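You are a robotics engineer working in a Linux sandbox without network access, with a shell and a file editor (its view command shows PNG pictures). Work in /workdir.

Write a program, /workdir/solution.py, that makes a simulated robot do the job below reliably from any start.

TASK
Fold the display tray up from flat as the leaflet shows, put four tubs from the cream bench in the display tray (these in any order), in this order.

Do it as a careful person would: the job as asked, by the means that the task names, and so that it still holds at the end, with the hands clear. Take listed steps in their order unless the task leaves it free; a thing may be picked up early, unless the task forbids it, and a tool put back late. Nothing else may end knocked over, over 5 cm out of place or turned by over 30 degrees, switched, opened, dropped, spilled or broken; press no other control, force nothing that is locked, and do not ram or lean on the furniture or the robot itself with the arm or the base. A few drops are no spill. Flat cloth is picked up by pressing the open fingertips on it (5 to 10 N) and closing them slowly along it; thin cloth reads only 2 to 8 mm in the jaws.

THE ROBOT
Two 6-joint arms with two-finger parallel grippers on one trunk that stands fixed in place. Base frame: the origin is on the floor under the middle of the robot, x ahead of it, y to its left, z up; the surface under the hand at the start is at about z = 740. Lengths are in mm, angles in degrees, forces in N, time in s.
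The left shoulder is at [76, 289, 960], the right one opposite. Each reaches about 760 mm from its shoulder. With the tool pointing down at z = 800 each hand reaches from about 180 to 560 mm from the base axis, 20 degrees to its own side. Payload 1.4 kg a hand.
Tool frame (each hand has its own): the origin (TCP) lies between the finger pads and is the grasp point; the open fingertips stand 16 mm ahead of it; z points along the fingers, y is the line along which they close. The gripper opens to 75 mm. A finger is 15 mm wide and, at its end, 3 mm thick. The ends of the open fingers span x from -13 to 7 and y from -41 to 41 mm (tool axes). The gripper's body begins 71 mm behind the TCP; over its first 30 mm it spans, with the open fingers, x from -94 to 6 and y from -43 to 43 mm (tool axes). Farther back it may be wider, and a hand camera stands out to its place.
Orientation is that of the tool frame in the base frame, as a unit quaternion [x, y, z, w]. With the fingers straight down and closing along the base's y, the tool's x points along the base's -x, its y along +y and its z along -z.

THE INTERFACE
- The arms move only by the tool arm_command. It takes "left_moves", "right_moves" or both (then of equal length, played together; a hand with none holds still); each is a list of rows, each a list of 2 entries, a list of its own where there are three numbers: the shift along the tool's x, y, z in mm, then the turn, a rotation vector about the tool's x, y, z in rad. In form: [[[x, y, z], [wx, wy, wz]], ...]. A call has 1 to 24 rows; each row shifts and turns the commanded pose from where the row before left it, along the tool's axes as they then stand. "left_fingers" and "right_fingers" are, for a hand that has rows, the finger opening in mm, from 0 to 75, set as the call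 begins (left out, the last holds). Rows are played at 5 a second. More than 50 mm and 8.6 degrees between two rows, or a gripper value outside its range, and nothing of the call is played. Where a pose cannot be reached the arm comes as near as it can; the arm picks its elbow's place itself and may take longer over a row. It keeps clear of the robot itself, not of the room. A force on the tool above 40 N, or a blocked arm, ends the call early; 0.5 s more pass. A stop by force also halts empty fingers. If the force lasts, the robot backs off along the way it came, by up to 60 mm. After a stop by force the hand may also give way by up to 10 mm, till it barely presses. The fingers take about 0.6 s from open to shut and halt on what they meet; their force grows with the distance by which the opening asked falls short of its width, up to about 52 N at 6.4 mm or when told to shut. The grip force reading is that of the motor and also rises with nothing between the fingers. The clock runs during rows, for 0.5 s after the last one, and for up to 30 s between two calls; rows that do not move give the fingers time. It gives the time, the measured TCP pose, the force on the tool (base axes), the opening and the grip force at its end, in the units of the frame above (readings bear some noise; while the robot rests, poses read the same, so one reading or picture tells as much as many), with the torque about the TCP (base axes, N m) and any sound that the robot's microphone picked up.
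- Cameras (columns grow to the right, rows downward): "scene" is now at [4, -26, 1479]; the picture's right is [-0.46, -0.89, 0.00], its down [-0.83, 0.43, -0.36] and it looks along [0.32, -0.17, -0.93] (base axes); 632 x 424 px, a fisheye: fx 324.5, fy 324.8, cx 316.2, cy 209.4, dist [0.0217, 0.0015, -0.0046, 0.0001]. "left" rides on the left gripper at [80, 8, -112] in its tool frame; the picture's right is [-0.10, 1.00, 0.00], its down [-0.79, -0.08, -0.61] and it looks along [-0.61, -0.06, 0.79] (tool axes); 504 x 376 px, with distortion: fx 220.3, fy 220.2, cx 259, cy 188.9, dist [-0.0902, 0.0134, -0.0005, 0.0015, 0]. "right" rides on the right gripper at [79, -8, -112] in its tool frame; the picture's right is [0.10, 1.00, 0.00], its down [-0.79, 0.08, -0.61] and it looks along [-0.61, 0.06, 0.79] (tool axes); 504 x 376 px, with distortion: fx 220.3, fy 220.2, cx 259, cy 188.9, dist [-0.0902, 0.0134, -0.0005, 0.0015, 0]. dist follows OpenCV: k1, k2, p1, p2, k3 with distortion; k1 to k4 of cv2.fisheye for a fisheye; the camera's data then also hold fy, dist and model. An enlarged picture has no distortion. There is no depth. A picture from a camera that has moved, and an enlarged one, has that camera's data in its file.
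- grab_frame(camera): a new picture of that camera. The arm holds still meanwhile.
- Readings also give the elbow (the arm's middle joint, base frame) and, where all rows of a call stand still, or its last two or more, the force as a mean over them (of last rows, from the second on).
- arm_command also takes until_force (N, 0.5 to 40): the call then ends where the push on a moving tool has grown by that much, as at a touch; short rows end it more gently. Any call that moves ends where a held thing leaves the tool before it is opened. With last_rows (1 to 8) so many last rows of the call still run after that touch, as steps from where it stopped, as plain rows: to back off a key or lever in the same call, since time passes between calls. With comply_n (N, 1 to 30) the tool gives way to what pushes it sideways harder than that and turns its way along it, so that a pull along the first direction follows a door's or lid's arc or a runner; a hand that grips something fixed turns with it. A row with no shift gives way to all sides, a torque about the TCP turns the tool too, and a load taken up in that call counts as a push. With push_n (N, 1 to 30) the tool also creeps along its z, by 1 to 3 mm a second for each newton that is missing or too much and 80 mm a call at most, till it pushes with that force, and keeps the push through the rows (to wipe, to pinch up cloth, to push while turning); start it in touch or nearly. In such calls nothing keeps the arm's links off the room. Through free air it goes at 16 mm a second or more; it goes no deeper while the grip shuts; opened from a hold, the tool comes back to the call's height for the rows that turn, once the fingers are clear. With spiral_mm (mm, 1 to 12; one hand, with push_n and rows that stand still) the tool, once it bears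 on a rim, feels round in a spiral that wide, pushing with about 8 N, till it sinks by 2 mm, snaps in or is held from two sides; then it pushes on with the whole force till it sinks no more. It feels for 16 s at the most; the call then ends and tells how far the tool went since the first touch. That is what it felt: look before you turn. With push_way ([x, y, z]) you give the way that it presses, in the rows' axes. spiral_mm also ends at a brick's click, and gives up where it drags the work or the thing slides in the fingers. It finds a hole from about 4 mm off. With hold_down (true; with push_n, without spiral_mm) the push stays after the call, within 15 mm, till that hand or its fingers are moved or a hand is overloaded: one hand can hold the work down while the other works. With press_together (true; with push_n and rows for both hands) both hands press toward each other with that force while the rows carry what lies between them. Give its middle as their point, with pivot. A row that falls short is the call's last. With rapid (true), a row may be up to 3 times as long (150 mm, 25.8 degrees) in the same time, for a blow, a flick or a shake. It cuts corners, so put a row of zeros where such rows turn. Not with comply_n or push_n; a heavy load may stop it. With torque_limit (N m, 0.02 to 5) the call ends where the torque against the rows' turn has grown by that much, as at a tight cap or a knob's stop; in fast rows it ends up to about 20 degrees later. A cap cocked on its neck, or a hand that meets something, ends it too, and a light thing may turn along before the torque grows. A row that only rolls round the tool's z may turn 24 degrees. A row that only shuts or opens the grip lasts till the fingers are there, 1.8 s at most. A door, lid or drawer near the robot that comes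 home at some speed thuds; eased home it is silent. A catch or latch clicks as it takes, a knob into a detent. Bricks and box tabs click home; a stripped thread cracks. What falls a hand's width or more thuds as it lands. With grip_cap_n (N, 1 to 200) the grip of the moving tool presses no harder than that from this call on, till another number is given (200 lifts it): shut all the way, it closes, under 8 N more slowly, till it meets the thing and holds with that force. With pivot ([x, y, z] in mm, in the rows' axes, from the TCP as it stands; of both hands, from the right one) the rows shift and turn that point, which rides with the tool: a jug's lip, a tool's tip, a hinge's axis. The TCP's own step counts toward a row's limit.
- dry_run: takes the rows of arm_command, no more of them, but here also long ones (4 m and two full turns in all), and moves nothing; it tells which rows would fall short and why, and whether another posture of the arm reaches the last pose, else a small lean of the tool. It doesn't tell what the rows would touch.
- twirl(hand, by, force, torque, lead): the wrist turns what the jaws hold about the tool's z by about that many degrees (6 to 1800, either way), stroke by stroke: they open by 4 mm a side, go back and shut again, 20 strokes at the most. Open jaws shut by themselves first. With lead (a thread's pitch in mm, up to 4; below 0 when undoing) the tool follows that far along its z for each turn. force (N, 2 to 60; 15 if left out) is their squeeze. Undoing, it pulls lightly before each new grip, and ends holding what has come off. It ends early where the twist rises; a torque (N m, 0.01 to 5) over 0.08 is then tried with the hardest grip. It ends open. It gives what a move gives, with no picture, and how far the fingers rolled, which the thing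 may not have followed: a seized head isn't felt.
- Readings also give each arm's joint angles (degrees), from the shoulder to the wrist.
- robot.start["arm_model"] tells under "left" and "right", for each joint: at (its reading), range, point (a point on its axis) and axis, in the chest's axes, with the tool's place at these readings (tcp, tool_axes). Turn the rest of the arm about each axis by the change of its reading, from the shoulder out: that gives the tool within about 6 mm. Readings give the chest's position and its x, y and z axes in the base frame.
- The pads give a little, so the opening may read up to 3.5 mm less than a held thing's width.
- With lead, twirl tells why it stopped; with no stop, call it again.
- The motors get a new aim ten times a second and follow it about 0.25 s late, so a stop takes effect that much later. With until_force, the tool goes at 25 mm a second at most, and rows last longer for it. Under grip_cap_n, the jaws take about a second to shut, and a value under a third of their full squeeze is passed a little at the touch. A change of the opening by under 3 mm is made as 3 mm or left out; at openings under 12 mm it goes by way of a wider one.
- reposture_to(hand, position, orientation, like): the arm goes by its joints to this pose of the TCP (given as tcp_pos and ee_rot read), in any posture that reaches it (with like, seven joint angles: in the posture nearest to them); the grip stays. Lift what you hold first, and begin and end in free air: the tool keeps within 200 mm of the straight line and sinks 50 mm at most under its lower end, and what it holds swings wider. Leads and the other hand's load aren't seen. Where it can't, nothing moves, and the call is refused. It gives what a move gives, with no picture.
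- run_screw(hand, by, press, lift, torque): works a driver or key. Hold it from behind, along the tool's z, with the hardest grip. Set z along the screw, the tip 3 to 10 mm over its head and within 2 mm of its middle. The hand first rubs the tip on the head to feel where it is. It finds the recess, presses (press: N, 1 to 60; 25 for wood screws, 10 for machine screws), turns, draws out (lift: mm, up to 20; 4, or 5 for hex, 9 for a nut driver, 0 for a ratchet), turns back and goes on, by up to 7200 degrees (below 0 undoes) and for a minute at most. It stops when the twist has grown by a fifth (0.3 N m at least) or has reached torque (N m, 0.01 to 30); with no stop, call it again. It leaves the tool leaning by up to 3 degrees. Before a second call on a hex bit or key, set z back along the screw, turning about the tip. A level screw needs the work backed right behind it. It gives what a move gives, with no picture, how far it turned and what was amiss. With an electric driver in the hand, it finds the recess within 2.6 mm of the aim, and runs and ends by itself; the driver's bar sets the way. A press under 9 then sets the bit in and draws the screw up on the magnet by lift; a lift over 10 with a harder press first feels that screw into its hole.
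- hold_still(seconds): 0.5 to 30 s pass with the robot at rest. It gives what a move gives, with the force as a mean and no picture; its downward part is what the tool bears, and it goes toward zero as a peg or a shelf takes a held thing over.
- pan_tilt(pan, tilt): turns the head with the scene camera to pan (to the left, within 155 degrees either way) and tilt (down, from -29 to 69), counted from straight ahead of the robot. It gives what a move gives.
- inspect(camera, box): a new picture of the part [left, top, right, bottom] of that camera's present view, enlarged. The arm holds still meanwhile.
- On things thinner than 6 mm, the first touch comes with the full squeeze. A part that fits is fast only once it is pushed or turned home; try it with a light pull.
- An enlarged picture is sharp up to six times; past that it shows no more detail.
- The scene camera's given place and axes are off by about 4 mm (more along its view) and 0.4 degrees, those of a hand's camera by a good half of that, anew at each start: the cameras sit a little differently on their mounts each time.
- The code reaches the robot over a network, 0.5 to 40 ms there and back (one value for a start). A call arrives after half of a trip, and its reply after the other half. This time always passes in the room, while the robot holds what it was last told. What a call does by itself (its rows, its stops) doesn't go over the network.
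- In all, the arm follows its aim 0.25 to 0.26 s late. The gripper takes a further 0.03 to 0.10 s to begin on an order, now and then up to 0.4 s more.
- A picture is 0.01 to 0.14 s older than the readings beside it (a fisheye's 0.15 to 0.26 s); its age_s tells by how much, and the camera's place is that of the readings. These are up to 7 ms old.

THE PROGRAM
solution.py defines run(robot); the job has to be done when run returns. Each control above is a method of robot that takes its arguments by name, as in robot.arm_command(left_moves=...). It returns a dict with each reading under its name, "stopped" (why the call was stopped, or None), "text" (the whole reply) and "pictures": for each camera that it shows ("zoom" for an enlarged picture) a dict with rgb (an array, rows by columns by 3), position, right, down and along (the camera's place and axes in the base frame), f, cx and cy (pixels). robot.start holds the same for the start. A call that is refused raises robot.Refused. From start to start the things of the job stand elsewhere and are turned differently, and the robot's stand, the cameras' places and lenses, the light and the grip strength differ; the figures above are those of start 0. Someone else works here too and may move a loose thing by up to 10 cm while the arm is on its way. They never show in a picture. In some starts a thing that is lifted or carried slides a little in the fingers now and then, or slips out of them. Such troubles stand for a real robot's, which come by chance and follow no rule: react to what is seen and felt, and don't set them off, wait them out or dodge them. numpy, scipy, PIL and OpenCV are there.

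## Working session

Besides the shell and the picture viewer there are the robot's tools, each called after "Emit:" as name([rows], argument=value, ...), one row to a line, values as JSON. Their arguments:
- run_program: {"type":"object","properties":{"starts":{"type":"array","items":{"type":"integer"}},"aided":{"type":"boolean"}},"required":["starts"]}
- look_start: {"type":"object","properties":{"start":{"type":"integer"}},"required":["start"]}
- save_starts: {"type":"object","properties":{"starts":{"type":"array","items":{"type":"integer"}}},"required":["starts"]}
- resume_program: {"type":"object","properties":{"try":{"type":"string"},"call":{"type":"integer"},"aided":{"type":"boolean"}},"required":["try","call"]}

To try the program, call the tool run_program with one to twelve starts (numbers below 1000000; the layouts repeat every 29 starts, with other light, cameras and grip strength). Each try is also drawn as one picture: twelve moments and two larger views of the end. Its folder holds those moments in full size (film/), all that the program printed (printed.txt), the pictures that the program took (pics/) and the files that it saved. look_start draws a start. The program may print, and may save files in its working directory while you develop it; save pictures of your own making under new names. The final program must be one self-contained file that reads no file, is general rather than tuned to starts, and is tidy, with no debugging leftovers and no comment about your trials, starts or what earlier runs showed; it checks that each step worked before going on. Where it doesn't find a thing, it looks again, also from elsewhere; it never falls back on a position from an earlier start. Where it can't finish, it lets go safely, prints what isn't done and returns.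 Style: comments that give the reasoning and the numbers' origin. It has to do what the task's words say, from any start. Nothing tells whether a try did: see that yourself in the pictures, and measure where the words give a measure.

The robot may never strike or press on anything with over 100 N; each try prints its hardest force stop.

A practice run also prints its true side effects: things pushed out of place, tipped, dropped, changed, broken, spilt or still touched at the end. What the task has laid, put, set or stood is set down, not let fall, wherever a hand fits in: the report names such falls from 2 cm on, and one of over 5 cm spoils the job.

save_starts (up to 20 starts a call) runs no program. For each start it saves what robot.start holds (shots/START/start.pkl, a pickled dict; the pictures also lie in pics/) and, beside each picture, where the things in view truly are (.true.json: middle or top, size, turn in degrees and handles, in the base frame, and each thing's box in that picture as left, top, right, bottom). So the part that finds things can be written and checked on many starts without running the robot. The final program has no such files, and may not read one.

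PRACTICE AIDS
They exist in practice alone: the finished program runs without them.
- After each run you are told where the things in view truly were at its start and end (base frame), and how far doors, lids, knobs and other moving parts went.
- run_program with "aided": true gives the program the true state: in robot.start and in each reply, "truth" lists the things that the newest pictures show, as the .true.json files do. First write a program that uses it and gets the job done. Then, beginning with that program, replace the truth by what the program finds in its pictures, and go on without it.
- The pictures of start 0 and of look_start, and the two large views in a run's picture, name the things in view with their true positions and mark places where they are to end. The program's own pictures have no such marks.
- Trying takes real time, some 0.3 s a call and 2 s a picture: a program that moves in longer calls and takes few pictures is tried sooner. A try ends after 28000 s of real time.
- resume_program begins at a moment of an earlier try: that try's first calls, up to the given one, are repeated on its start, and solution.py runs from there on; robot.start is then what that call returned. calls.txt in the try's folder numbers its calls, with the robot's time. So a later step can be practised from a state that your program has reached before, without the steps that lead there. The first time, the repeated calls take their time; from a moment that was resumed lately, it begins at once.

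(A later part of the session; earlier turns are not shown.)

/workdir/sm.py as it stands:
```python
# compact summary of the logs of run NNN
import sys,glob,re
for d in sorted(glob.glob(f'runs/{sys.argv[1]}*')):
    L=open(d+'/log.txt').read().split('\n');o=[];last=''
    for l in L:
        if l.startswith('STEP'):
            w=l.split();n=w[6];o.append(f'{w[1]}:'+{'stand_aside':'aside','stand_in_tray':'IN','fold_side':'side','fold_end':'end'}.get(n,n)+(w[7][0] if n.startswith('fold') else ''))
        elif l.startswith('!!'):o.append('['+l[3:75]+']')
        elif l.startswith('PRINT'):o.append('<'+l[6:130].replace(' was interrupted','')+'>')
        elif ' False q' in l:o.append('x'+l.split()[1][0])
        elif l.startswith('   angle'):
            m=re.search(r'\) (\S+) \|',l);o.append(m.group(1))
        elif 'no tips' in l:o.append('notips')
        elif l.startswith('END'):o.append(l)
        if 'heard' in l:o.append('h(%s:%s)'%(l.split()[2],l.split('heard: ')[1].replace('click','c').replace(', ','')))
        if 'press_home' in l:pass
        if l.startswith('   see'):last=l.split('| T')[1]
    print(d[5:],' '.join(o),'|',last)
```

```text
truly, at the end (base frame, mm): display tray middle [438.0, -12.0, 741.0], turned -90.0 degrees; tub middle [469.0, -53.0, 783.0], turned -33.0 degrees; display tray inside top [442.0, -12.0, 743.0], turned -90.0 degrees; tub middle [473.0, 21.0, 783.0], turned -37.0 degrees; tub middle [400.0, -42.0, 783.0], turned -137.0 degrees; tub middle [400.0, 25.0, 783.0], turned -130.0 degrees; display tray right front ear middle [393.0, -98.0, 765.0], turned to 89.7 degrees (shut 90.0, open 0.0); display tray right wall top middle [438.0, -98.0, 790.0], turned to 88.1 degrees (shut 90.0, open 0.0); display tray left front ear middle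 [393.0, 73.0, 765.0], turned to 89.7 degrees (shut 90.0, open 0.0); display tray right outer wall middle [438.0, -101.0, 766.0], turned to 89.4 degrees (shut 90.0, open 0.0); display tray left wall top middle [438.0, 73.0, 790.0], turned to 89.6 degrees (shut 90.0, open 0.0)
truly, parts that move: display tray right front ear turns from 90 (shut) to 0 (open) degrees: 0 at the start, -78.6 to 159.6 on the way, 89.7 at the end; display tray right wall top turns from 90 (shut) to 0 (open) degrees: 0 at the start, 0 to 99.8 on the way, 88.1 at the end; display tray right inner wall turns from 90 (shut) to 0 (open) degrees: 0 at the start, 0 to 111.3 on the way, 91 at the end; display tray right outer wall turns from 90 (shut) to 0 (open) degrees: 0 at the start, 0 to 92.7 on the way, 89.4 at the end; display tray front wall turns from 90 (shut) to 0 (open) degrees: 0 at the start, -0.1 to 161.2 on the way, 89.4 at the end; display tray right back ear turns from 90 (shut) to 0 (open) degrees: 0 at the start, -78.4 to 159.6 on the way, 89.6 at the end; display tray left front ear turns from 90 (shut) to 0 (open) degrees: 0 at the start, -78.2 to 164.8 on the way, 89.7 at the end; display tray back wall turns from 90 (shut) to 0 (open) degrees: 0 at the start, -0.1 to 161.1 on the way, 89.4 at the end
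fold_end was interrupted: the edge of the card does not come up
Done: the tray is folded and locked, and the four tubs stand in it.

start 30011: the program ran to its end; ended at 596 s after 394 calls; force stops 0; side effects: none; picture: runs/077_start30011/film.png
truly, at the start (base frame, mm): display tray middle [438.0, 89.0, 741.0], turned 129.0 degrees; tub middle [315.0, 339.0, 780.0], turned -85.0 degrees; display tray inside top [435.0, 87.0, 743.0], turned 129.0 degrees; tub middle [387.0, -214.0, 780.0], turned -84.0 degrees; tub middle [489.0, -302.0, 780.0], turned -123.0 degrees; tub middle [547.0, 288.0, 780.0], turned -133.0 degrees; display tray right outer wall middle [367.0, 177.0, 741.0], turned to 0.0 degrees (shut 90.0, open 0.0); display tray right wall top middle [350.0, 198.0, 741.0], turned to 0.0 degrees (shut 90.0, open 0.0); display tray right inner wall middle [334.0, 219.0, 741.0], turned to 0.0 degrees (shut 90.0, open 0.0); display tray right back ear middle [280.0, 119.0, 741.0], turned to 0.0 degrees (shut 90.0, open 0.0); display tray right front ear middle [443.0, 249.0, 741.0], turned to 0.0 degrees (shut 90.0, open 0.0); display tray back wall middle [355.0, 23.0, 741.0], turned to 0.0 degrees (shut 90.0, open 0.0); display tray front wall middle [520.0, 155.0, 741.0], turned to 0.0 degrees (shut 90.0, open 0.0); display tray left outer wall middle [508.0, 1.0, 741.0], turned to 0.0 degrees (shut 90.0, open 0.0); display tray left back ear middle [432.0, -71.0, 741.0], turned to 0.0 degrees (shut 90.0, open 0.0); display tray left wall top middle [525.0, -20.0, 741.0], turned to 0.0 degrees (shut 90.0, open 0.0)
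truly, at the end (base frame, mm): display tray middle [453.0, 15.0, 741.0], turned 90.0 degrees; tub middle [493.0, -24.0, 783.0], turned -87.0 degrees; display tray inside top [449.0, 15.0, 743.0], turned 90.0 degrees; tub middle [414.0, -23.0, 783.0], turned -127.0 degrees; tub middle [485.0, 52.0, 783.0], turned -49.0 degrees; tub middle [418.0, 51.0, 783.0], turned -136.0 degrees; display tray right back ear middle [408.0, 100.0, 765.0], turned to 89.7 degrees (shut 90.0, open 0.0); display tray right wall top middle [453.0, 100.0, 790.0], turned to 87.5 degrees (shut 90.0, open 0.0)
truly, parts that move: display tray right outer wall turns from 90 (shut) to 0 (open) degrees: 0 at the start, 0 to 90.5 on the way, 89.4 at the end; display tray right wall top turns from 90 (shut) to 0 (open) degrees: 0 at the start, 0 to 99.6 on the way, 87.5 at the end; display tray right inner wall turns from 90 (shut) to 0 (open) degrees: 0 at the start, 0 to 110.1 on the way, 91.6 at the end; display tray right back ear turns from 90 (shut) to 0 (open) degrees: 0 at the start, -77.5 to 162.6 on the way, 89.7 at the end; display tray right front ear turns from 90 (shut) to 0 (open) degrees: 0 at the start, -78.9 to 159.5 on the way, 89.6 at the end; display tray back wall turns from 90 (shut) to 0 (open) degrees: 0 at the start, -0.1 to 160.8 on the way, 89.4 at the end; display tray front wall turns from 90 (shut) to 0 (open) degrees: 0 at the start, -0.1 to 161.4 on the way, 89.2 at the end; display tray left outer wall turns from 90 (shut) to 0 (open) degrees: 0 at the start, 0 to 92.8 on the way, 89.4 at the end
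Done: the tray is folded and locked, and the four tubs stand in it.

start 30012: the program ran to its end; ended at 563 s after 366 calls; force stops 0; side effects: none; picture: runs/077_start30012/film.png
truly, at the start (base frame, mm): display tray middle [445.0, -42.0, 741.0], turned -52.0 degrees; tub middle [501.0, -373.0, 780.0], turned -97.0 degrees; display tray inside top [448.0, -40.0, 743.0], turned -52.0 degrees; tub middle [360.0, 208.0, 780.0], turned -113.0 degrees; tub middle [402.0, -282.0, 780.0], turned -127.0 degrees; tub middle [366.0, 294.0, 780.0], turned -100.0 degrees; display tray front wall middle [362.0, -108.0, 741.0], turned to 0.0 degrees (shut 90.0, open 0.0); display tray left front ear middle [288.0, -12.0, 741.0], turned to 0.0 degrees (shut 90.0, open 0.0); display tray left inner wall middle [341.0, 88.0, 741.0], turned to 0.0 degrees (shut 90.0, open 0.0); display tray left wall top middle [358.0, 67.0, 741.0], turned to 0.0 degrees (shut 90.0, open 0.0); display tray left outer wall middle [375.0, 46.0, 741.0], turned to 0.0 degrees (shut 90.0, open 0.0); display tray right front ear middle [439.0, -202.0, 741.0], turned to 0.0 degrees (shut 90.0, open 0.0); display tray left back ear middle [451.0, 118.0, 741.0], turned to 0.0 degrees (shut 90.0, open 0.0); display tray right outer wall middle [515.0, -130.0, 741.0], turned to 0.0 degrees (shut 90.0, open 0.0); display tray right wall top middle [532.0, -152.0, 741.0], turned to 0.0 degrees (shut 90.0, open 0.0); display tray right inner wall middle [549.0, -173.0, 741.0], turned to 0.0 degrees (shut 90.0, open 0.0)
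truly, at the end (base frame, mm): display tray middle [447.0, -10.0, 741.0], turned 92.0 degrees; tub middle [482.0, -50.0, 783.0], turned -101.0 degrees; display tray inside top [443.0, -10.0, 743.0], turned 92.0 degrees; tub middle [413.0, -42.0, 783.0], turned -165.0 degrees; tub middle [412.0, 28.0, 783.0], turned -105.0 degrees; tub middle [476.0, 22.0, 783.0], turned -40.0 degrees; display tray left back ear middle [404.0, -96.0, 765.0], turned to 89.7 degrees (shut 90.0, open 0.0); display tray left wall top middle [449.0, -95.0, 789.0], turned to 93.4 degrees (shut 90.0, open 0.0)
truly, parts that move: display tray front wall turns from 90 (shut) to 0 (open) degrees: 0 at the start, -0.1 to 161 on the way, 89.3 at the end; display tray left front ear turns from 90 (shut) to 0 (open) degrees: 0 at the start, -78 to 162 on the way, 89.6 at the end; display tray left inner wall turns from 90 (shut) to 0 (open) degrees: 0 at the start, 0 to 111.4 on the way, 85.7 at the end; display tray left wall top turns from 90 (shut) to 0 (open) degrees: 0 at the start, -0.1 to 99.5 on the way, 93.4 at the end; display tray left outer wall turns from 90 (shut) to 0 (open) degrees: 0 at the start, 0 to 92.9 on the way, 89.4 at the end; display tray right front ear turns from 90 (shut) to 0 (open) degrees: 0 at the start, -75.8 to 169.8 on the way, 89.7 at the end; display tray left back ear turns from 90 (shut) to 0 (open) degrees: 0 at the start, -78.8 to 159.3 on the way, 89.7 at the end; display tray right outer wall turns from 90 (shut) to 0 (open) degrees: 0 at the start, 0 to 90.5 on the way, 89.4 at the end
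Done: the tray is folded and locked, and the four tubs stand in it.
```

```bash
cd /workdir; python3 sm.py 077 | sed 's/\[put_down stopped in row [0-9]* ([a-z]* hand): the force on the tool changed by as[^]]*\]/T/g; s/\[pick stopped in row [0-9]* ([a-z]* hand): the force on the tool changed by as[^]]*\]/P/g; s/<fold_end: the edge of the card does not come up>/<edge>/g; s/<stand_aside: no hand can carry a tub there>/<nohand>/g' | cut -c1-900
```

```text
077_start30001 7:calibrate 38:aside [put_down stopped in row 2 (left hand): the force on the tool changed by ] 55:aside [put_down stopped in row 2 (left hand): the force on the tool changed by ] 69:drag 81:drag 92:sider 84 85 84 151:sidel 84 [fold_ear stopped in row 16 (right hand): the force on the tool passed it] <fold_side: stopped in row 16 (right hand): the force on the tool passed its limit at 40 N (the readings are > 190:sidel 88 80 218:swivel 229:endr <edge> 265:endr <edge> 301:endr <edge> 337:endr <edge> 373:endr <edge> 409:endr <edge> 445:endr <edge> 481:endr <edge> 517:endr <edge> 553:endr <edge> 589:endr <Stopped, because fold_end did not succeed. Not done: end wall 1, end wall 2, 4 of the tubs.> END t 864 real 1327 |  
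077_start30002 7:calibrate 38:aside 50:aside [put_down stopped in row 2 (left hand): the force on the tool changed by ] 64:aside 76:aside [put_down stopped in row 2 (right hand): the force on the tool changed by] 90:drag 102:drag 112:sider 82 85 81 154:sidel 82 86 80 196:swivel 207:endr h(tuck:cc) 258:endl h(tuck:cc) 310:IN [put_down stopped in row 5 (right hand): the force on the tool changed by] 326:IN 341:IN 355:IN 369:None <Done: the tray is folded and locked, and the four tubs stand in it.> END t 559 real 886 |  
077_start30003 7:calibrate 38:aside [put_down stopped in row 2 (right hand): the force on the tool changed by] 52:aside 64:aside <nohand> 67:aside <nohand> 70:aside <nohand> 73:aside <nohand> 76:aside <nohand> 79:aside <nohand> 82:aside <nohand> 85:aside <nohand> 88:aside <nohand> 91:aside <nohand> 94:aside <Stopped, because stand_aside did not succeed. Not done: long wall 1 and its ears, long wall 2 and its ears, end wall 1, end > END t 99 real 197 |  
077_start30004 7:calibrate 38:aside 53:aside 65:aside 77:drag 89:drag 101:drag 111:sider [lift_edge stopped in row 5 (left hand): the force on the tool passed its] <fold_side: stopped in row 5 (left hand): the force on the tool passed its limit at 40 N (the readings are fr> 130:sider xr xs 74 74 74 <fold_side: the long wall does not stay up> xs xs xs xs xs 180:drag xs xs xs xs [park a pose is out of reach ['right hand out of reach, approached as far] <Stopped, because a pose is out of reach. Not done: long wall 1 and its ears, long wall 2 and its ears, end wall 1, end wall > END t 282 real 465 |  
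077_start30005 7:calibrate 38:aside [put_down stopped in row 2 (right hand): the force on the tool changed by] 52:aside [put_down stopped in row 2 (left hand): the force on the tool changed by ] 66:aside 78:aside 90:drag 101:drag 110:drag 119:sider 86 89 82 162:sidel 84 84 80 204:swivel 215:endr h(tuck:cc) 265:endl h(tuck:cc) 333:IN 347:IN 361:IN 375:IN 389:None <Done: the tray is folded and locked, and the four tubs stand in it.> END t 596 real 957 |  
077_start30006 7:calibrate 38:aside [put_down stopped in row 2 (left hand): the force on the tool changed by ] 52:drag 64:drag 75:sider 84 88 81 117:sidel 84 88 78 159:swivel 170:endr h(tuck:cc) 221:endl h(tuck:cc) 281:IN [put_down stopped in row 7 (right hand): the force on the tool changed by] [put_down stopped in row 1 (right hand): the force on the tool changed by] <stand_in_tray: the tray has been moved> 304:aside 317:endl xl 381:endl xl 445:endl 508:endl 571:endl xl 635:endl 698:swivel 710:IN 724:IN 739:IN [put_down stopped in row 5 (right hand): the force on the tool changed by] 755:IN 770:None <Done: the tray is folded and locked, and the four tubs stand in it.> END t 1118 real 1797 |  
077_start30007 7:calibrate notips 39:aside 51:aside 63:aside 75:drag 87:drag 99:drag 109:sider 84 88 81 152:sidel 84 85 82 195:swivel 206:endr h(tuck:cc) 273:endl h(tuck:cc) 323:IN [put_down stopped in row 5 (right hand): the force on the tool changed by] 339:IN [put_down stopped in row 7 (right hand): the force on the tool changed by] 355:IN 369:IN [transfer a pose is out of reach ['left hand out of reach, approached as ] <stand_in_tray: a pose is out of reach> 386:IN 403:None <Done: the tray is folded and locked, and the four tubs stand in it.> END t 612 real 968 |  
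077_start30008 7:calibrate 38:aside 50:aside 65:aside 77:drag 89:drag 101:sider 82 84 82 143:sidel 84 86 80 186:swivel 197:endr h(tuck:cc) 248:endl h(tuck:cc) 308:IN 322:IN [put_down stopped in row 7 (right hand): the force on the tool changed by] 338:IN 352:IN 366:None <Done: the tray is folded and locked, and the four tubs stand in it.> END t 556 real 915 |  
077_start30009 7:calibrate 38:aside 50:aside 62:aside 74:aside 86:drag 98:drag 109:sider 84 85 80 151:sidel 82 86 80 193:swivel 204:endr h(tuck:cc) 255:endl h(tuck:cc) 315:IN 329:IN [put_down stopped in row 7 (right hand): the force on the tool changed by] 345:IN 359:IN 373:None <Done: the tray is folded and locked, and the four tubs stand in it.> END t 570 real 954 |  
077_start30010 7:calibrate 38:aside 50:aside 62:aside 74:aside 86:drag 98:drag 110:drag 120:sider 82 86 80 162:sidel 84 88 80 204:swivel 215:endr h(tuck:cc) 266:endl <edge> 302:endl h(tuck:cc) 353:IN 367:IN [put_down stopped in row 7 (right hand): the force on the tool changed by] 383:IN 397:IN 411:None <Done: the tray is folded and locked, and the four tubs stand in it.> END t 617 real 996 |  
077_start30011 7:calibrate 38:aside 50:aside 62:aside 74:aside [put_down stopped in row 2 (left hand): the force on the tool changed by ] 88:drag 100:drag 110:sider 86 87 83 153:sidel 82 86 79 195:swivel 206:endr h(tuck:cc) 280:endl h(tuck:cc) 332:IN [put_down stopped in row 5 (right hand): the force on the tool changed by] 348:IN [put_down stopped in row 7 (right hand): the force on the tool changed by] [put_down stopped in row 1 (right hand): the force on the tool changed by] 366:IN 380:IN 394:None <Done: the tray is folded and locked, and the four tubs stand in it.> END t 596 real 955 |  
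077_start30012 7:calibrate 38:aside 50:aside [put_down stopped in row 2 (left hand): the force on the tool changed by ] 64:aside [put_down stopped in row 2 (left hand): the force on the tool changed by ] 78:drag 90:drag xs 101:sider 84 89 81 143:sidel 82 86 79 185:swivel 196:endr h(tuck:cc) 246:endl h(tuck:cc) 306:IN [put_down stopped in row 5 (right hand): the force on the tool changed by] 322:IN [put_down stopped in row 7 (right hand): the force on the tool changed by] 338:IN 352:IN 366:None <Done: the tray is folded and locked, and the four tubs stand in it.> END t 563 real 945 |  
```

```bash
cd /workdir; grep -n -A46 'STEP.*fold_side' runs/077_start30004/log.txt | head -120 | cut -c1-170
```

```text
110:STEP 111 t 155 real 256 fold_side right site [440.   0.]
111- 112   159 pin         l [10.3 -0.6 95.1] L [25  0] e [ 0.2 -0.7  0.1] F [ 3 -6 -1] w 0.0 42.3
112-   see left True q 0.83 m 3 [449.6   0.1] 1.5  | T 
113- 115   161 pin         l [10.3 -2.6 12.9] L [25 -1] e [ 0.2 -2.4  0.9] F [0 0 2] w 0.0 41.6
114- 116   164 pin         l [12.4 -4.4 -0.9] L [25 -1] e [-24.3   1.6  25.8] F [ 0  0 24] w 0.0 42.0
115- 117   166 pin         r [148.3  -0.8 109. ] L [5 0] e [-1.5 -0.7 -1.1] F [ 2 -6  0] w 60.3 0.1
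116-   see right True q 0.68 m 1 [449.5   1.8] 1.5  | T 
117- 120   169 lift_edge   r [101.   -4.2  16.7] L [ 5 -1] e [-3.7 -3.7  2.3] F [1 0 2] w 60.3 0.2
118- 121   170 lift_edge   r [99.3 -1.1  4.2] L [5 0] e [-3.2 -1.4  4.8] F [ 1 -2 10] w 60.1 0.0
119- 122   172 lift_edge   r [92.  -2.3  5.1] L [5 0] e [32.3 -4.5 -0.3] F [14  0 10] w 61.1 5.6
120- 122   172 lift_edge   l [ 7.  -3.1  2.1] L [26 -1] e [-13.2   1.7  22.1] F [ 6 -1 20] w 0.0 41.9
121-!! lift_edge stopped in row 5 (left hand): the force on the tool passed its limit at 40 N (the readings are from after the stop); the commanded pose is now the measur
122- 123   174 lift_edge   r [80.1 -2.1 20.5] L [ 7 -1] e [0. 0. 0.] F [ 1 -1  2] w 60.3 0.0
123-   SNAP 0 !!lift_edge 
124-PRINT fold_side was interrupted: stopped in row 5 (left hand): the force on the tool passed its limit at 40 N (the readings are from after the stop); the commanded po
125- 125   176 back_off    r [ 84.8  -3.4 116.5] L [ 5 -1] e [ 2.1 -1.5 -2.4] F [ 0  2 -2] w 60.3 0.1
126- 126   179 back_off    l [ 14.    5.5 139.8] L [30 -2] e [ 0.8  8.5 18.9] F [-1  1 -2] w 0.0 0.1
127-reposture right [ 0.   0.2 -0.4] None
128-   see scene True q 0.80 m 0 [448.9   4. ] 0.6  | T 
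129-   found [ 434.7 -362.8] [ 613.8 -252.6] [464.6 426.7] [390.3 356.7] [421.2 385.8] filled 0 | T  
130:STEP 130 t 183 real 303 fold_side right site [440.   0.]
131- 131   187 pin         l [  9.1   3.5 113.5] L [29 -2] e [ 0.4  4.  18.3] F [ 2 -5  0] w 0.0 0.1
132-   see left True q 0.81 m 1 [448.9   3.2] 0.6  | T 
133- 134   189 pin         l [ 4.3 -2.4 31.6] L [29 -2] e [-4.3 -1.8 19.5] F [0 0 2] w 0.0 0.0
134- 135   192 pin         l [17.3 -4.3  3.8] L [24 -2] e [-19.2   2.   30.1] F [ 0  3 13] w 0.0 0.2
135- 136   195 pin         r [148.9   0.8 111. ] L [5 0] e [-1.   0.8  0.9] F [ 1 -6  0] w 60.3 0.1
136-   see right True q 0.68 m 0 [448.5   4.6] 0.6  | T 
137- 139   197 lift_edge   r [103.2  -4.5  16.4] L [ 5 -1] e [-1.4 -4.1  2. ] F [0 0 1] w 60.3 0.1
138- 140   198 lift_edge   r [102.   -1.6   4.3] L [5 0] e [-0.6 -2.1  4.8] F [ 1 -3 10] w 60.1 0.1
139- 141   201 lift_edge   r [80.6 -2.4  6.5] L [ 8 -1] e [21.7 -4.4  0.5] F [ 9 -3 10] w 60.7 2.8
140- 141   201 lift_edge   l [ 9.8 -4.7  4. ] L [25 -1] e [-10.2   0.3  23.8] F [ 3 -5  1] w 0.0 0.0
141- 142   203 lift_edge   r [29.4  1.2 46. ] L [13  0] e [ 0.8 -0.1  0.3] F [0 0 1] w 60.3 0.1
142- 143   205 lift_edge   r [87.3 -2.3 50.7] L [ 5 -1] e [ 0.7 -2.1 -0.7] F [-2  1 -2] w 60.3 0.1
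143- 143   205 lift_edge   l [15.3 -3.1  1.8] L [24 -1] e [-21.2   3.   28. ] F [-5  4  8] w 0.0 0.0
144- 144   206 lift_edge   r [131.9   1.3  75.8] L [14  0] e [ 2.2  1.2 -2.1] F [ 0  3 -1] w 60.3 0.1
145-   see right False q 0.22 m 11 [448.5   4.6] 0.6 [15  0  0  0  0  0  0  0  0  0  0  0] | T 
146-   see scene False q 0.09 m 0 [448.5   4.6] 0.6 [15  0  0  0  0  0  0  0  0  0  0  0] | T 
147- 148   208 over_fold   r [129.6   1.7  77.4] L [15  0] e [ 0.1  1.7 -0.7] F [-1  3  0] w 0.0 38.3
148- 149   210 over_fold   r [140.3  -2.   10.1] L [30  0] e [ 2.1 -2.   0.2] F [0 0 2] w 0.0 38.3
149- 150   215 over_fold   r [50.8 -2.5  4.2] L [28  1] e [-1.5 -1.4  4.9] F [ 2  2 10] w 0.0 38.2
150- 151   218 over_fold   r [125.4  -0.4  89.1] L [30  0] e [ 0.3 -0.4 -0.9] F [-1  1 -2] w 0.0 37.8
151-   angle ('wall', np.int64(-1)) 74 | T 
152- 153   219 over_fold   r [125.5  -1.3  89.4] L [30  0] e [ 0.4 -1.2 -0.6] F [ 0  1 -2] w 0.0 38.5
153- 154   221 over_fold   r [138.8  -3.5  11.4] L [30  0] e [ 0.7 -3.2  1.5] F [0 0 2] w 0.0 38.6
154- 155   226 over_fold   r [50.8 -2.7  4.2] L [28  0] e [-1.5 -1.5  5. ] F [ 4 -4 10] w 0.0 38.0
155- 156   230 over_fold   r [125.3   0.2  90. ] L [30  0] e [ 0.2  0.3 -0. ] F [ 0  2 -2] w 0.0 38.0
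156-   angle ('wall', np.int64(-1)) 74 | T 
157- 158   230 over_fold   r [125.7  -1.4  90.5] L [30  0] e [ 0.6 -1.2  0.7] F [ 0  0 -2] w 0.0 38.3
158- 159   232 over_fold   r [138.2  -2.4  10.6] L [30 -1] e [ 0.1 -2.1  0.8] F [-1 -2  2] w 0.0 38.6
159- 160   237 over_fold   r [50.1 -2.6  4.1] L [28  0] e [-2.1 -1.4  4.7] F [4 0 9] w 0.0 38.6
160- 161   241 over_fold   r [124.2  -1.   89.1] L [30  0] e [-0.9 -0.9 -0.9] F [ 0  0 -3] w 0.0 38.2
161-   angle ('wall', np.int64(-1)) 74 | T 
162-PRINT fold_side was interrupted: the long wall does not stay up
163- 163   242 back_off    r [133.5  -0.5 121.3] L [30  0] e [-0.7  0.5  0. ] F [-1  1 -2] w 0.0 38.0
164- 164   245 back_off    l [ 23.4   3.  137.5] L [28 -3] e [ 0.4  6.6 16.9] F [-1  0 -2] w 0.0 0.1
165-   see scene False q 0.19 m 2 [448.5   4.6] 0.6 [ 74 -37 -37   0   0   0   0   0   0   0   0   0] | T 
166-   see scene False q 0.49 m 1 [444.  36.] -1.4 [ 74 -37 -37   0   0   0   0   0   0   0   0   0] | T 
167-   see scene False q 0.49 m 2 [444.  36.] -1.4 [ 74 -37 -37   0   0   0   0   0   0   0   0   0] | T 
168-   see scene False q 0.49 m 1 [452.  36.] -3.4 [ 74 -37 -37   0   0   0   0   0   0   0   0   0] | T 
169-   see scene False q 0.49 m 2 [452.  36.] -3.4 [ 74 -37 -37   0   0   0   0   0   0   0   0   0] | T 
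170-   see scene True q 0.51 m 1 [447.2  37.6] -1.6 [ 74 -34 -38   0   0   0   0   0   0   0   0   0] | T 
171-   found [ 434.8 -363.8] [464.6 424.7] [390.4 355. ] filled 0 | T  
172-STEP 180 t 260 real 429 drag [440.   0.] 1.554551045661455 site [440.   0.]
173- 181   262 drag        r [110.9  -1.2  90.4] L [5 5] e [ 0.8 -1.1  0.6] F [ 3 -5  1] w 0.0 38.1
174- 181   262 drag        l [107.9   5.1  99.7] L [ 9 -1] e [-0.9  5.6  9.8] F [ 1 -6 -1] w 0.0 0.0
175- 182   263 drag        r [111.5  -3.1  11.3] L [5 4] e [ 1.4 -2.9 -0.5] F [-1  1  1] w 0.0 37.9
176- 182   263 drag        l [102.6  -2.1  22.8] L [ 9 -1] e [-6.1 -1.6 11. ] F [0 0 1] w 0.0 0.0
```

```bash
cd /workdir; grep -A38 'STEP 229' runs/077_start30001/log.txt | cut -c1-150; grep -A32 'STEP 266' runs/077_start30010/log.txt | grep 'lift_edge\|see' | cut -c1-150;  grep -A16 'STEP 302' runs/077_start30010/log.txt | grep 'lift_edge\|see'| cut -c1-150
```

```text
STEP 229 t 359 real 583 fold_end right site [430.  75.]
 230   362 pin         l [ 7.1 -2.2 95.3] L [25  9] e [-2.8 -2.1  0.4] F [ 1 -3  1] w 0.0 41.1
   see left True q 0.71 m 3 [436.2  73.4] -89.1 [87 85 85 86 80 87  0  0  0  0  0  0] | T 
 233   364 pin         l [10.  -7.9 12.3] L [25  9] e [-0.1 -7.5  0.5] F [0 1 3] w 0.0 40.9
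 234   366 pin         l [12.9 -8.9 -1.1] L [24  9] e [-21.6   5.5  19. ] F [ 5  0 28] w 0.0 40.4
 235   370 pin         r [139.6  14.2 119.4] L [15 10] e [-7.6 13.9  9.3] F [ 3 -6  0] w 59.8 0.0
   see right True q 0.73 m 2 [434.9  74. ] 89.9 [87 85 85 86 80 87  0  0  0  0  0  0] | T 
 238   372 lift_edge   r [138.6  13.8  22.3] L [14 10] e [-23.1  13.3   7.8] F [ 2 -2  2] w 59.8 0.1
 239   374 lift_edge   r [134.6  10.8  11. ] L [14 10] e [-26.7  14.1  11.4] F [ 3 -2  6] w 59.9 0.3
 240   376 lift_edge   r [99.3 14.9 22.9] L [21 10] e [-25.1  16.1  14.3] F [ 2 -3  0] w 59.8 0.1
 240   376 lift_edge   l [10.1 -4.9  2.1] L [25  9] e [-16.4   9.   19.3] F [ 7 -1 28] w 0.0 41.1
 241   378 lift_edge   r [ 72.6  16.9 113. ] L [19 10] e [-11.2  17.5  23. ] F [ 4 -5  0] w 59.8 0.0
 242   380 lift_edge   r [118.2  14.2 105.5] L [14 10] e [-9.  14.  13.9] F [-4  5  0] w 59.8 0.1
 242   380 lift_edge   l [12.  -7.   0.8] L [25  9] e [-21.9   7.3  20.6] F [ 3 -1 27] w 0.0 40.8
 243   381 lift_edge   r [182.7  17.6 132.4] L [24 11] e [-3.9 16.9  1. ] F [-1  5 -1] w 59.8 0.0
   see right True q 0.77 m 5 [435.4  74.6] 89.8 [87 85 85 86 80 87  0  0  0 -1  0  0] | T 
 246   383 lift_edge   r [139.7  11.2  24.3] L [14 10] e [-22.2  10.8   9.7] F [1 0 1] w 59.8 0.1
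 247   384 lift_edge   r [135.3  11.1  11.1] L [14 10] e [-26.   14.4  11.5] F [ 3 -5  6] w 59.9 0.2
 248   387 lift_edge   r [100.7  15.3  23.5] L [21 10] e [-23.6  16.6  14.8] F [-1  0 -1] w 59.8 0.1
 248   387 lift_edge   l [ 9.  -6.3  2.1] L [25  9] e [-17.4   7.6  19.2] F [ 8  1 27] w 0.0 40.6
 249   389 lift_edge   r [ 72.3  16.3 113.8] L [19 11] e [-11.6  16.8  23.8] F [ 4 -5  0] w 59.8 0.0
 250   391 lift_edge   r [120.4  14.  104.7] L [14 10] e [-6.8 14.  13.1] F [-2  4 -1] w 59.8 0.1
 250   391 lift_edge   l [10.6 -7.1  1. ] L [25  9] e [-23.2   7.2  20.9] F [ 2 -1 26] w 0.0 40.5
 251   392 lift_edge   r [184.4  16.8 131.6] L [24 11] e [-2.1 16.2  0.4] F [-1  5  0] w 59.8 0.0
   see right True q 0.76 m 4 [435.7  74.9] 89.8 [87 85 85 86 80 87  0  0  0 -2  0  0] | T 
 254   394 lift_edge   r [138.5  12.4  24.7] L [14 10] e [-23.4  12.   10.1] F [-1  0  2] w 59.8 0.1
 255   396 lift_edge   r [134.5  12.4  11.1] L [14 10] e [-26.8  15.7  11.6] F [ 4 -2  6] w 59.8 0.1
 256   398 lift_edge   r [100.   15.3  24.5] L [21 10] e [-24.2  16.6  15.8] F [ 2 -2  1] w 59.8 0.0
 256   398 lift_edge   l [ 8.4 -6.1  2.4] L [25  9] e [-18.    7.8  19.5] F [ 7  1 27] w 0.0 40.7
 257   400 lift_edge   r [ 72.4  16.7 112.9] L [19 10] e [-11.4  17.3  23. ] F [ 3 -5  0] w 59.8 0.0
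 258   401 lift_edge   r [118.8  15.  105.1] L [14 10] e [-8.5 14.9 13.7] F [-3  6  0] w 59.8 0.0
 258   401 lift_edge   l [10.4 -7.8  1.1] L [25  9] e [-23.4   6.5  21. ] F [ 2  0 26] w 0.0 41.3
 259   402 lift_edge   r [184.6  17.3 133.6] L [24 11] e [-1.9 16.7  2.4] F [-1  6  0] w 59.8 0.0
   see right True q 0.72 m 4 [436.  75.] 89.8 [87 85 85 86 80 87  0  0  0 -3  0  0] | T 
PRINT fold_end was interrupted: the edge of the card does not come up
 262   406 back_off    l [ 16.7 -10.  122. ] L [25  9] e [-2.   1.1  1.2] F [ 0  1 -4] w 0.0 41.3
   see scene True q 0.83 m 2 [430.5  78.4] -89.7 [87 85 84 86 80 87  0  0  0 -1  1  1] | T 
   found [ 464.7 -289.2] [408.7 430. ] [ 272.8 -302.3] [307.6 430.1] filled 0 | T  
STEP 265 t 409 real 661 fold_end right site [430.  75.]
   see right True q 0.58 m 11 [445.   -6.6] -89.0 [86 83 86 87 85 87 89 90 90  0  0  0] | T 
   see left True q 0.49 m 2 [444.3  -7.5] -88.3 [86 83 86 87 85 87 89 90 90  0  0  0] | T 
 275   415 lift_edge   l [165.7  -7.4  13.4] L [ 5 -1] e [ 1.7 -7.3 -1.3] F [0 0 1] w 60.2 0.0
 276   416 lift_edge   l [162.9  -5.    4.5] L [5 0] e [ 0.5 -4.5  4.4] F [ 2 -3 14] w 60.0 0.1
 277   418 lift_edge   l [157.2  -4.7   4.8] L [5 0] e [28.  -6.  -0.6] F [11  0 13] w 61.0 4.4
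 277   418 lift_edge   r [ 9.3 -3.   0.6] L [26 -1] e [-16.1  -0.1  21.7] F [ 5 -2 24] w 0.0 43.2
 278   421 lift_edge   l [99.1  0.3 87.1] L [8 0] e [ 2.9 -0.8 -0.6] F [ 3 -7  0] w 60.2 0.0
 279   422 lift_edge   l [141.5  -4.   88.7] L [ 5 -1] e [ 2.5 -3.9 -1.1] F [-2  6 -1] w 60.2 0.0
 279   422 lift_edge   r [10.8 -3.2  0. ] L [26 -1] e [-22.4   0.2  23.7] F [ 2  1 24] w 0.0 43.6
 280   423 lift_edge   l [192.   -4.4 127. ] L [14  0] e [ 2.9 -4.3 -3.7] F [ 0  0 -2] w 60.2 0.0
   see left True q 0.54 m 5 [443.7  -7.7] -88.6 [86 83 86 87 85 86 89 90 90  1  0  0] | T 
 283   425 lift_edge   l [166.9  -7.4  12.5] L [ 5 -1] e [ 2.8 -7.3 -2.1] F [0 0 2] w 60.2 0.1
 284   426 lift_edge   l [165.3  -5.2   4.4] L [5 0] e [ 2.7 -4.7  4.3] F [ 1 -3 15] w 60.0 0.1
 285   428 lift_edge   l [157.5  -5.4   4.9] L [5 0] e [28.4 -6.8 -0.7] F [ 8 -4 11] w 60.8 3.5
 285   428 lift_edge   r [ 8.5 -2.3  1.4] L [26  0] e [-16.8   0.5  22.3] F [ 4  4 21] w 0.0 43.1
 286   431 lift_edge   l [97.7 -2.  87.8] L [9 1] e [ 1.2 -3.1 -0.1] F [ 3 -6  0] w 60.2 0.0
 287   432 lift_edge   l [140.9  -4.1  88.6] L [ 5 -1] e [ 1.6 -4.  -1.4] F [-2  7 -1] w 60.2 0.0
 287   432 lift_edge   r [10.2 -1.8  0.6] L [26  0] e [-23.    1.5  24.2] F [ 2 -1 22] w 0.0 43.2
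 288   433 lift_edge   l [191.2  -4.2 130.3] L [15  0] e [ 2.2 -4.2 -0.4] F [-1  6  0] w 60.2 0.1
   see left True q 0.61 m 4 [443.4  -7.7] -88.8 [86 83 87 87 85 86 89 90 90  1  0  0] | T 
 291   436 lift_edge   l [166.1  -5.7  12.2] L [ 5 -1] e [ 2.  -5.6 -2.4] F [1 1 1] w 60.2 0.1
 292   437 lift_edge   l [165.3  -3.9   4.1] L [5 0] e [ 2.7 -3.4  3.9] F [ 1 -2 15] w 60.0 0.0
 293   439 lift_edge   l [155.7  -3.9   5.6] L [5 0] e [26.7 -5.3  0.3] F [10 -2  9] w 60.8 3.6
 293   439 lift_edge   r [ 8.7 -1.7  1.3] L [26  0] e [-16.7   1.   22.2] F [ 5  2 21] w 0.0 43.6
 294   441 lift_edge   l [97.1 -1.8 87.2] L [8 0] e [ 2.5 -2.9 -0.4] F [ 4 -6 -1] w 60.2 0.1
 295   442 lift_edge   l [140.1  -5.3  89.2] L [ 5 -1] e [ 2.8 -5.1 -0.5] F [-3  6 -1] w 60.2 0.1
 295   442 lift_edge   r [10.6 -1.5  0.7] L [26  0] e [-22.7   1.7  24.1] F [ 0  1 21] w 0.0 42.8
 296   444 lift_edge   l [193.5  -4.4 130.1] L [14  0] e [ 4.3 -4.4 -0.5] F [-2  5  1] w 60.2 0.0
   see right True q 0.65 m 8 [444.   -9.5] -89.1 [86 83 86 88 85 86 89 90 90  0  0  2] | T 
   see left True q 0.52 m 1 [443.5  -9.7] -88.3 [86 83 86 88 85 86 89 90 90  0  0  1] | T 
 311   464 lift_edge   l [165.   -7.   15.1] L [ 5 -1] e [ 1.  -6.9  0.5] F [ 1 -1  2] w 60.2 0.0
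 312   465 lift_edge   l [164.   -5.    4.7] L [ 5 -1] e [ 1.6 -4.5  4.5] F [ 1 -2 13] w 60.2 0.0
 313   467 lift_edge   l [158.   -5.5   5.1] L [ 5 -1] e [28.9 -6.9 -0.5] F [ 8  6 10] w 61.0 4.1
 313   467 lift_edge   r [ 8.3 -4.2  0.8] L [26 -1] e [-17.   -1.3  21.7] F [ 7 -2 24] w 0.0 42.7
 314   469 lift_edge   l [111.3  -5.   86.7] L [6 0] e [13.5 -5.8 -1.3] F [ 4 -6  2] w 60.5 1.4
 315   471 lift_edge   l [143.7  -7.2  89.5] L [ 5 -1] e [ 4.  -7.  -0.4] F [-3  6 -1] w 60.2 0.2
 315   471 lift_edge   r [10.3 -4.5  0.1] L [26 -1] e [-22.8  -1.2  23.7] F [ 0  0 24] w 0.0 43.1
 316   472 lift_edge   l [192.2  -4.9 129.3] L [14  0] e [ 3.1 -4.9 -1.4] F [-2  4  0] w 60.2 0.1
   see left True q 0.57 m 3 [442.7  -9.6] -88.5 [86 83 86 88 85 86 89 90 90 18  0  1] | T 
```

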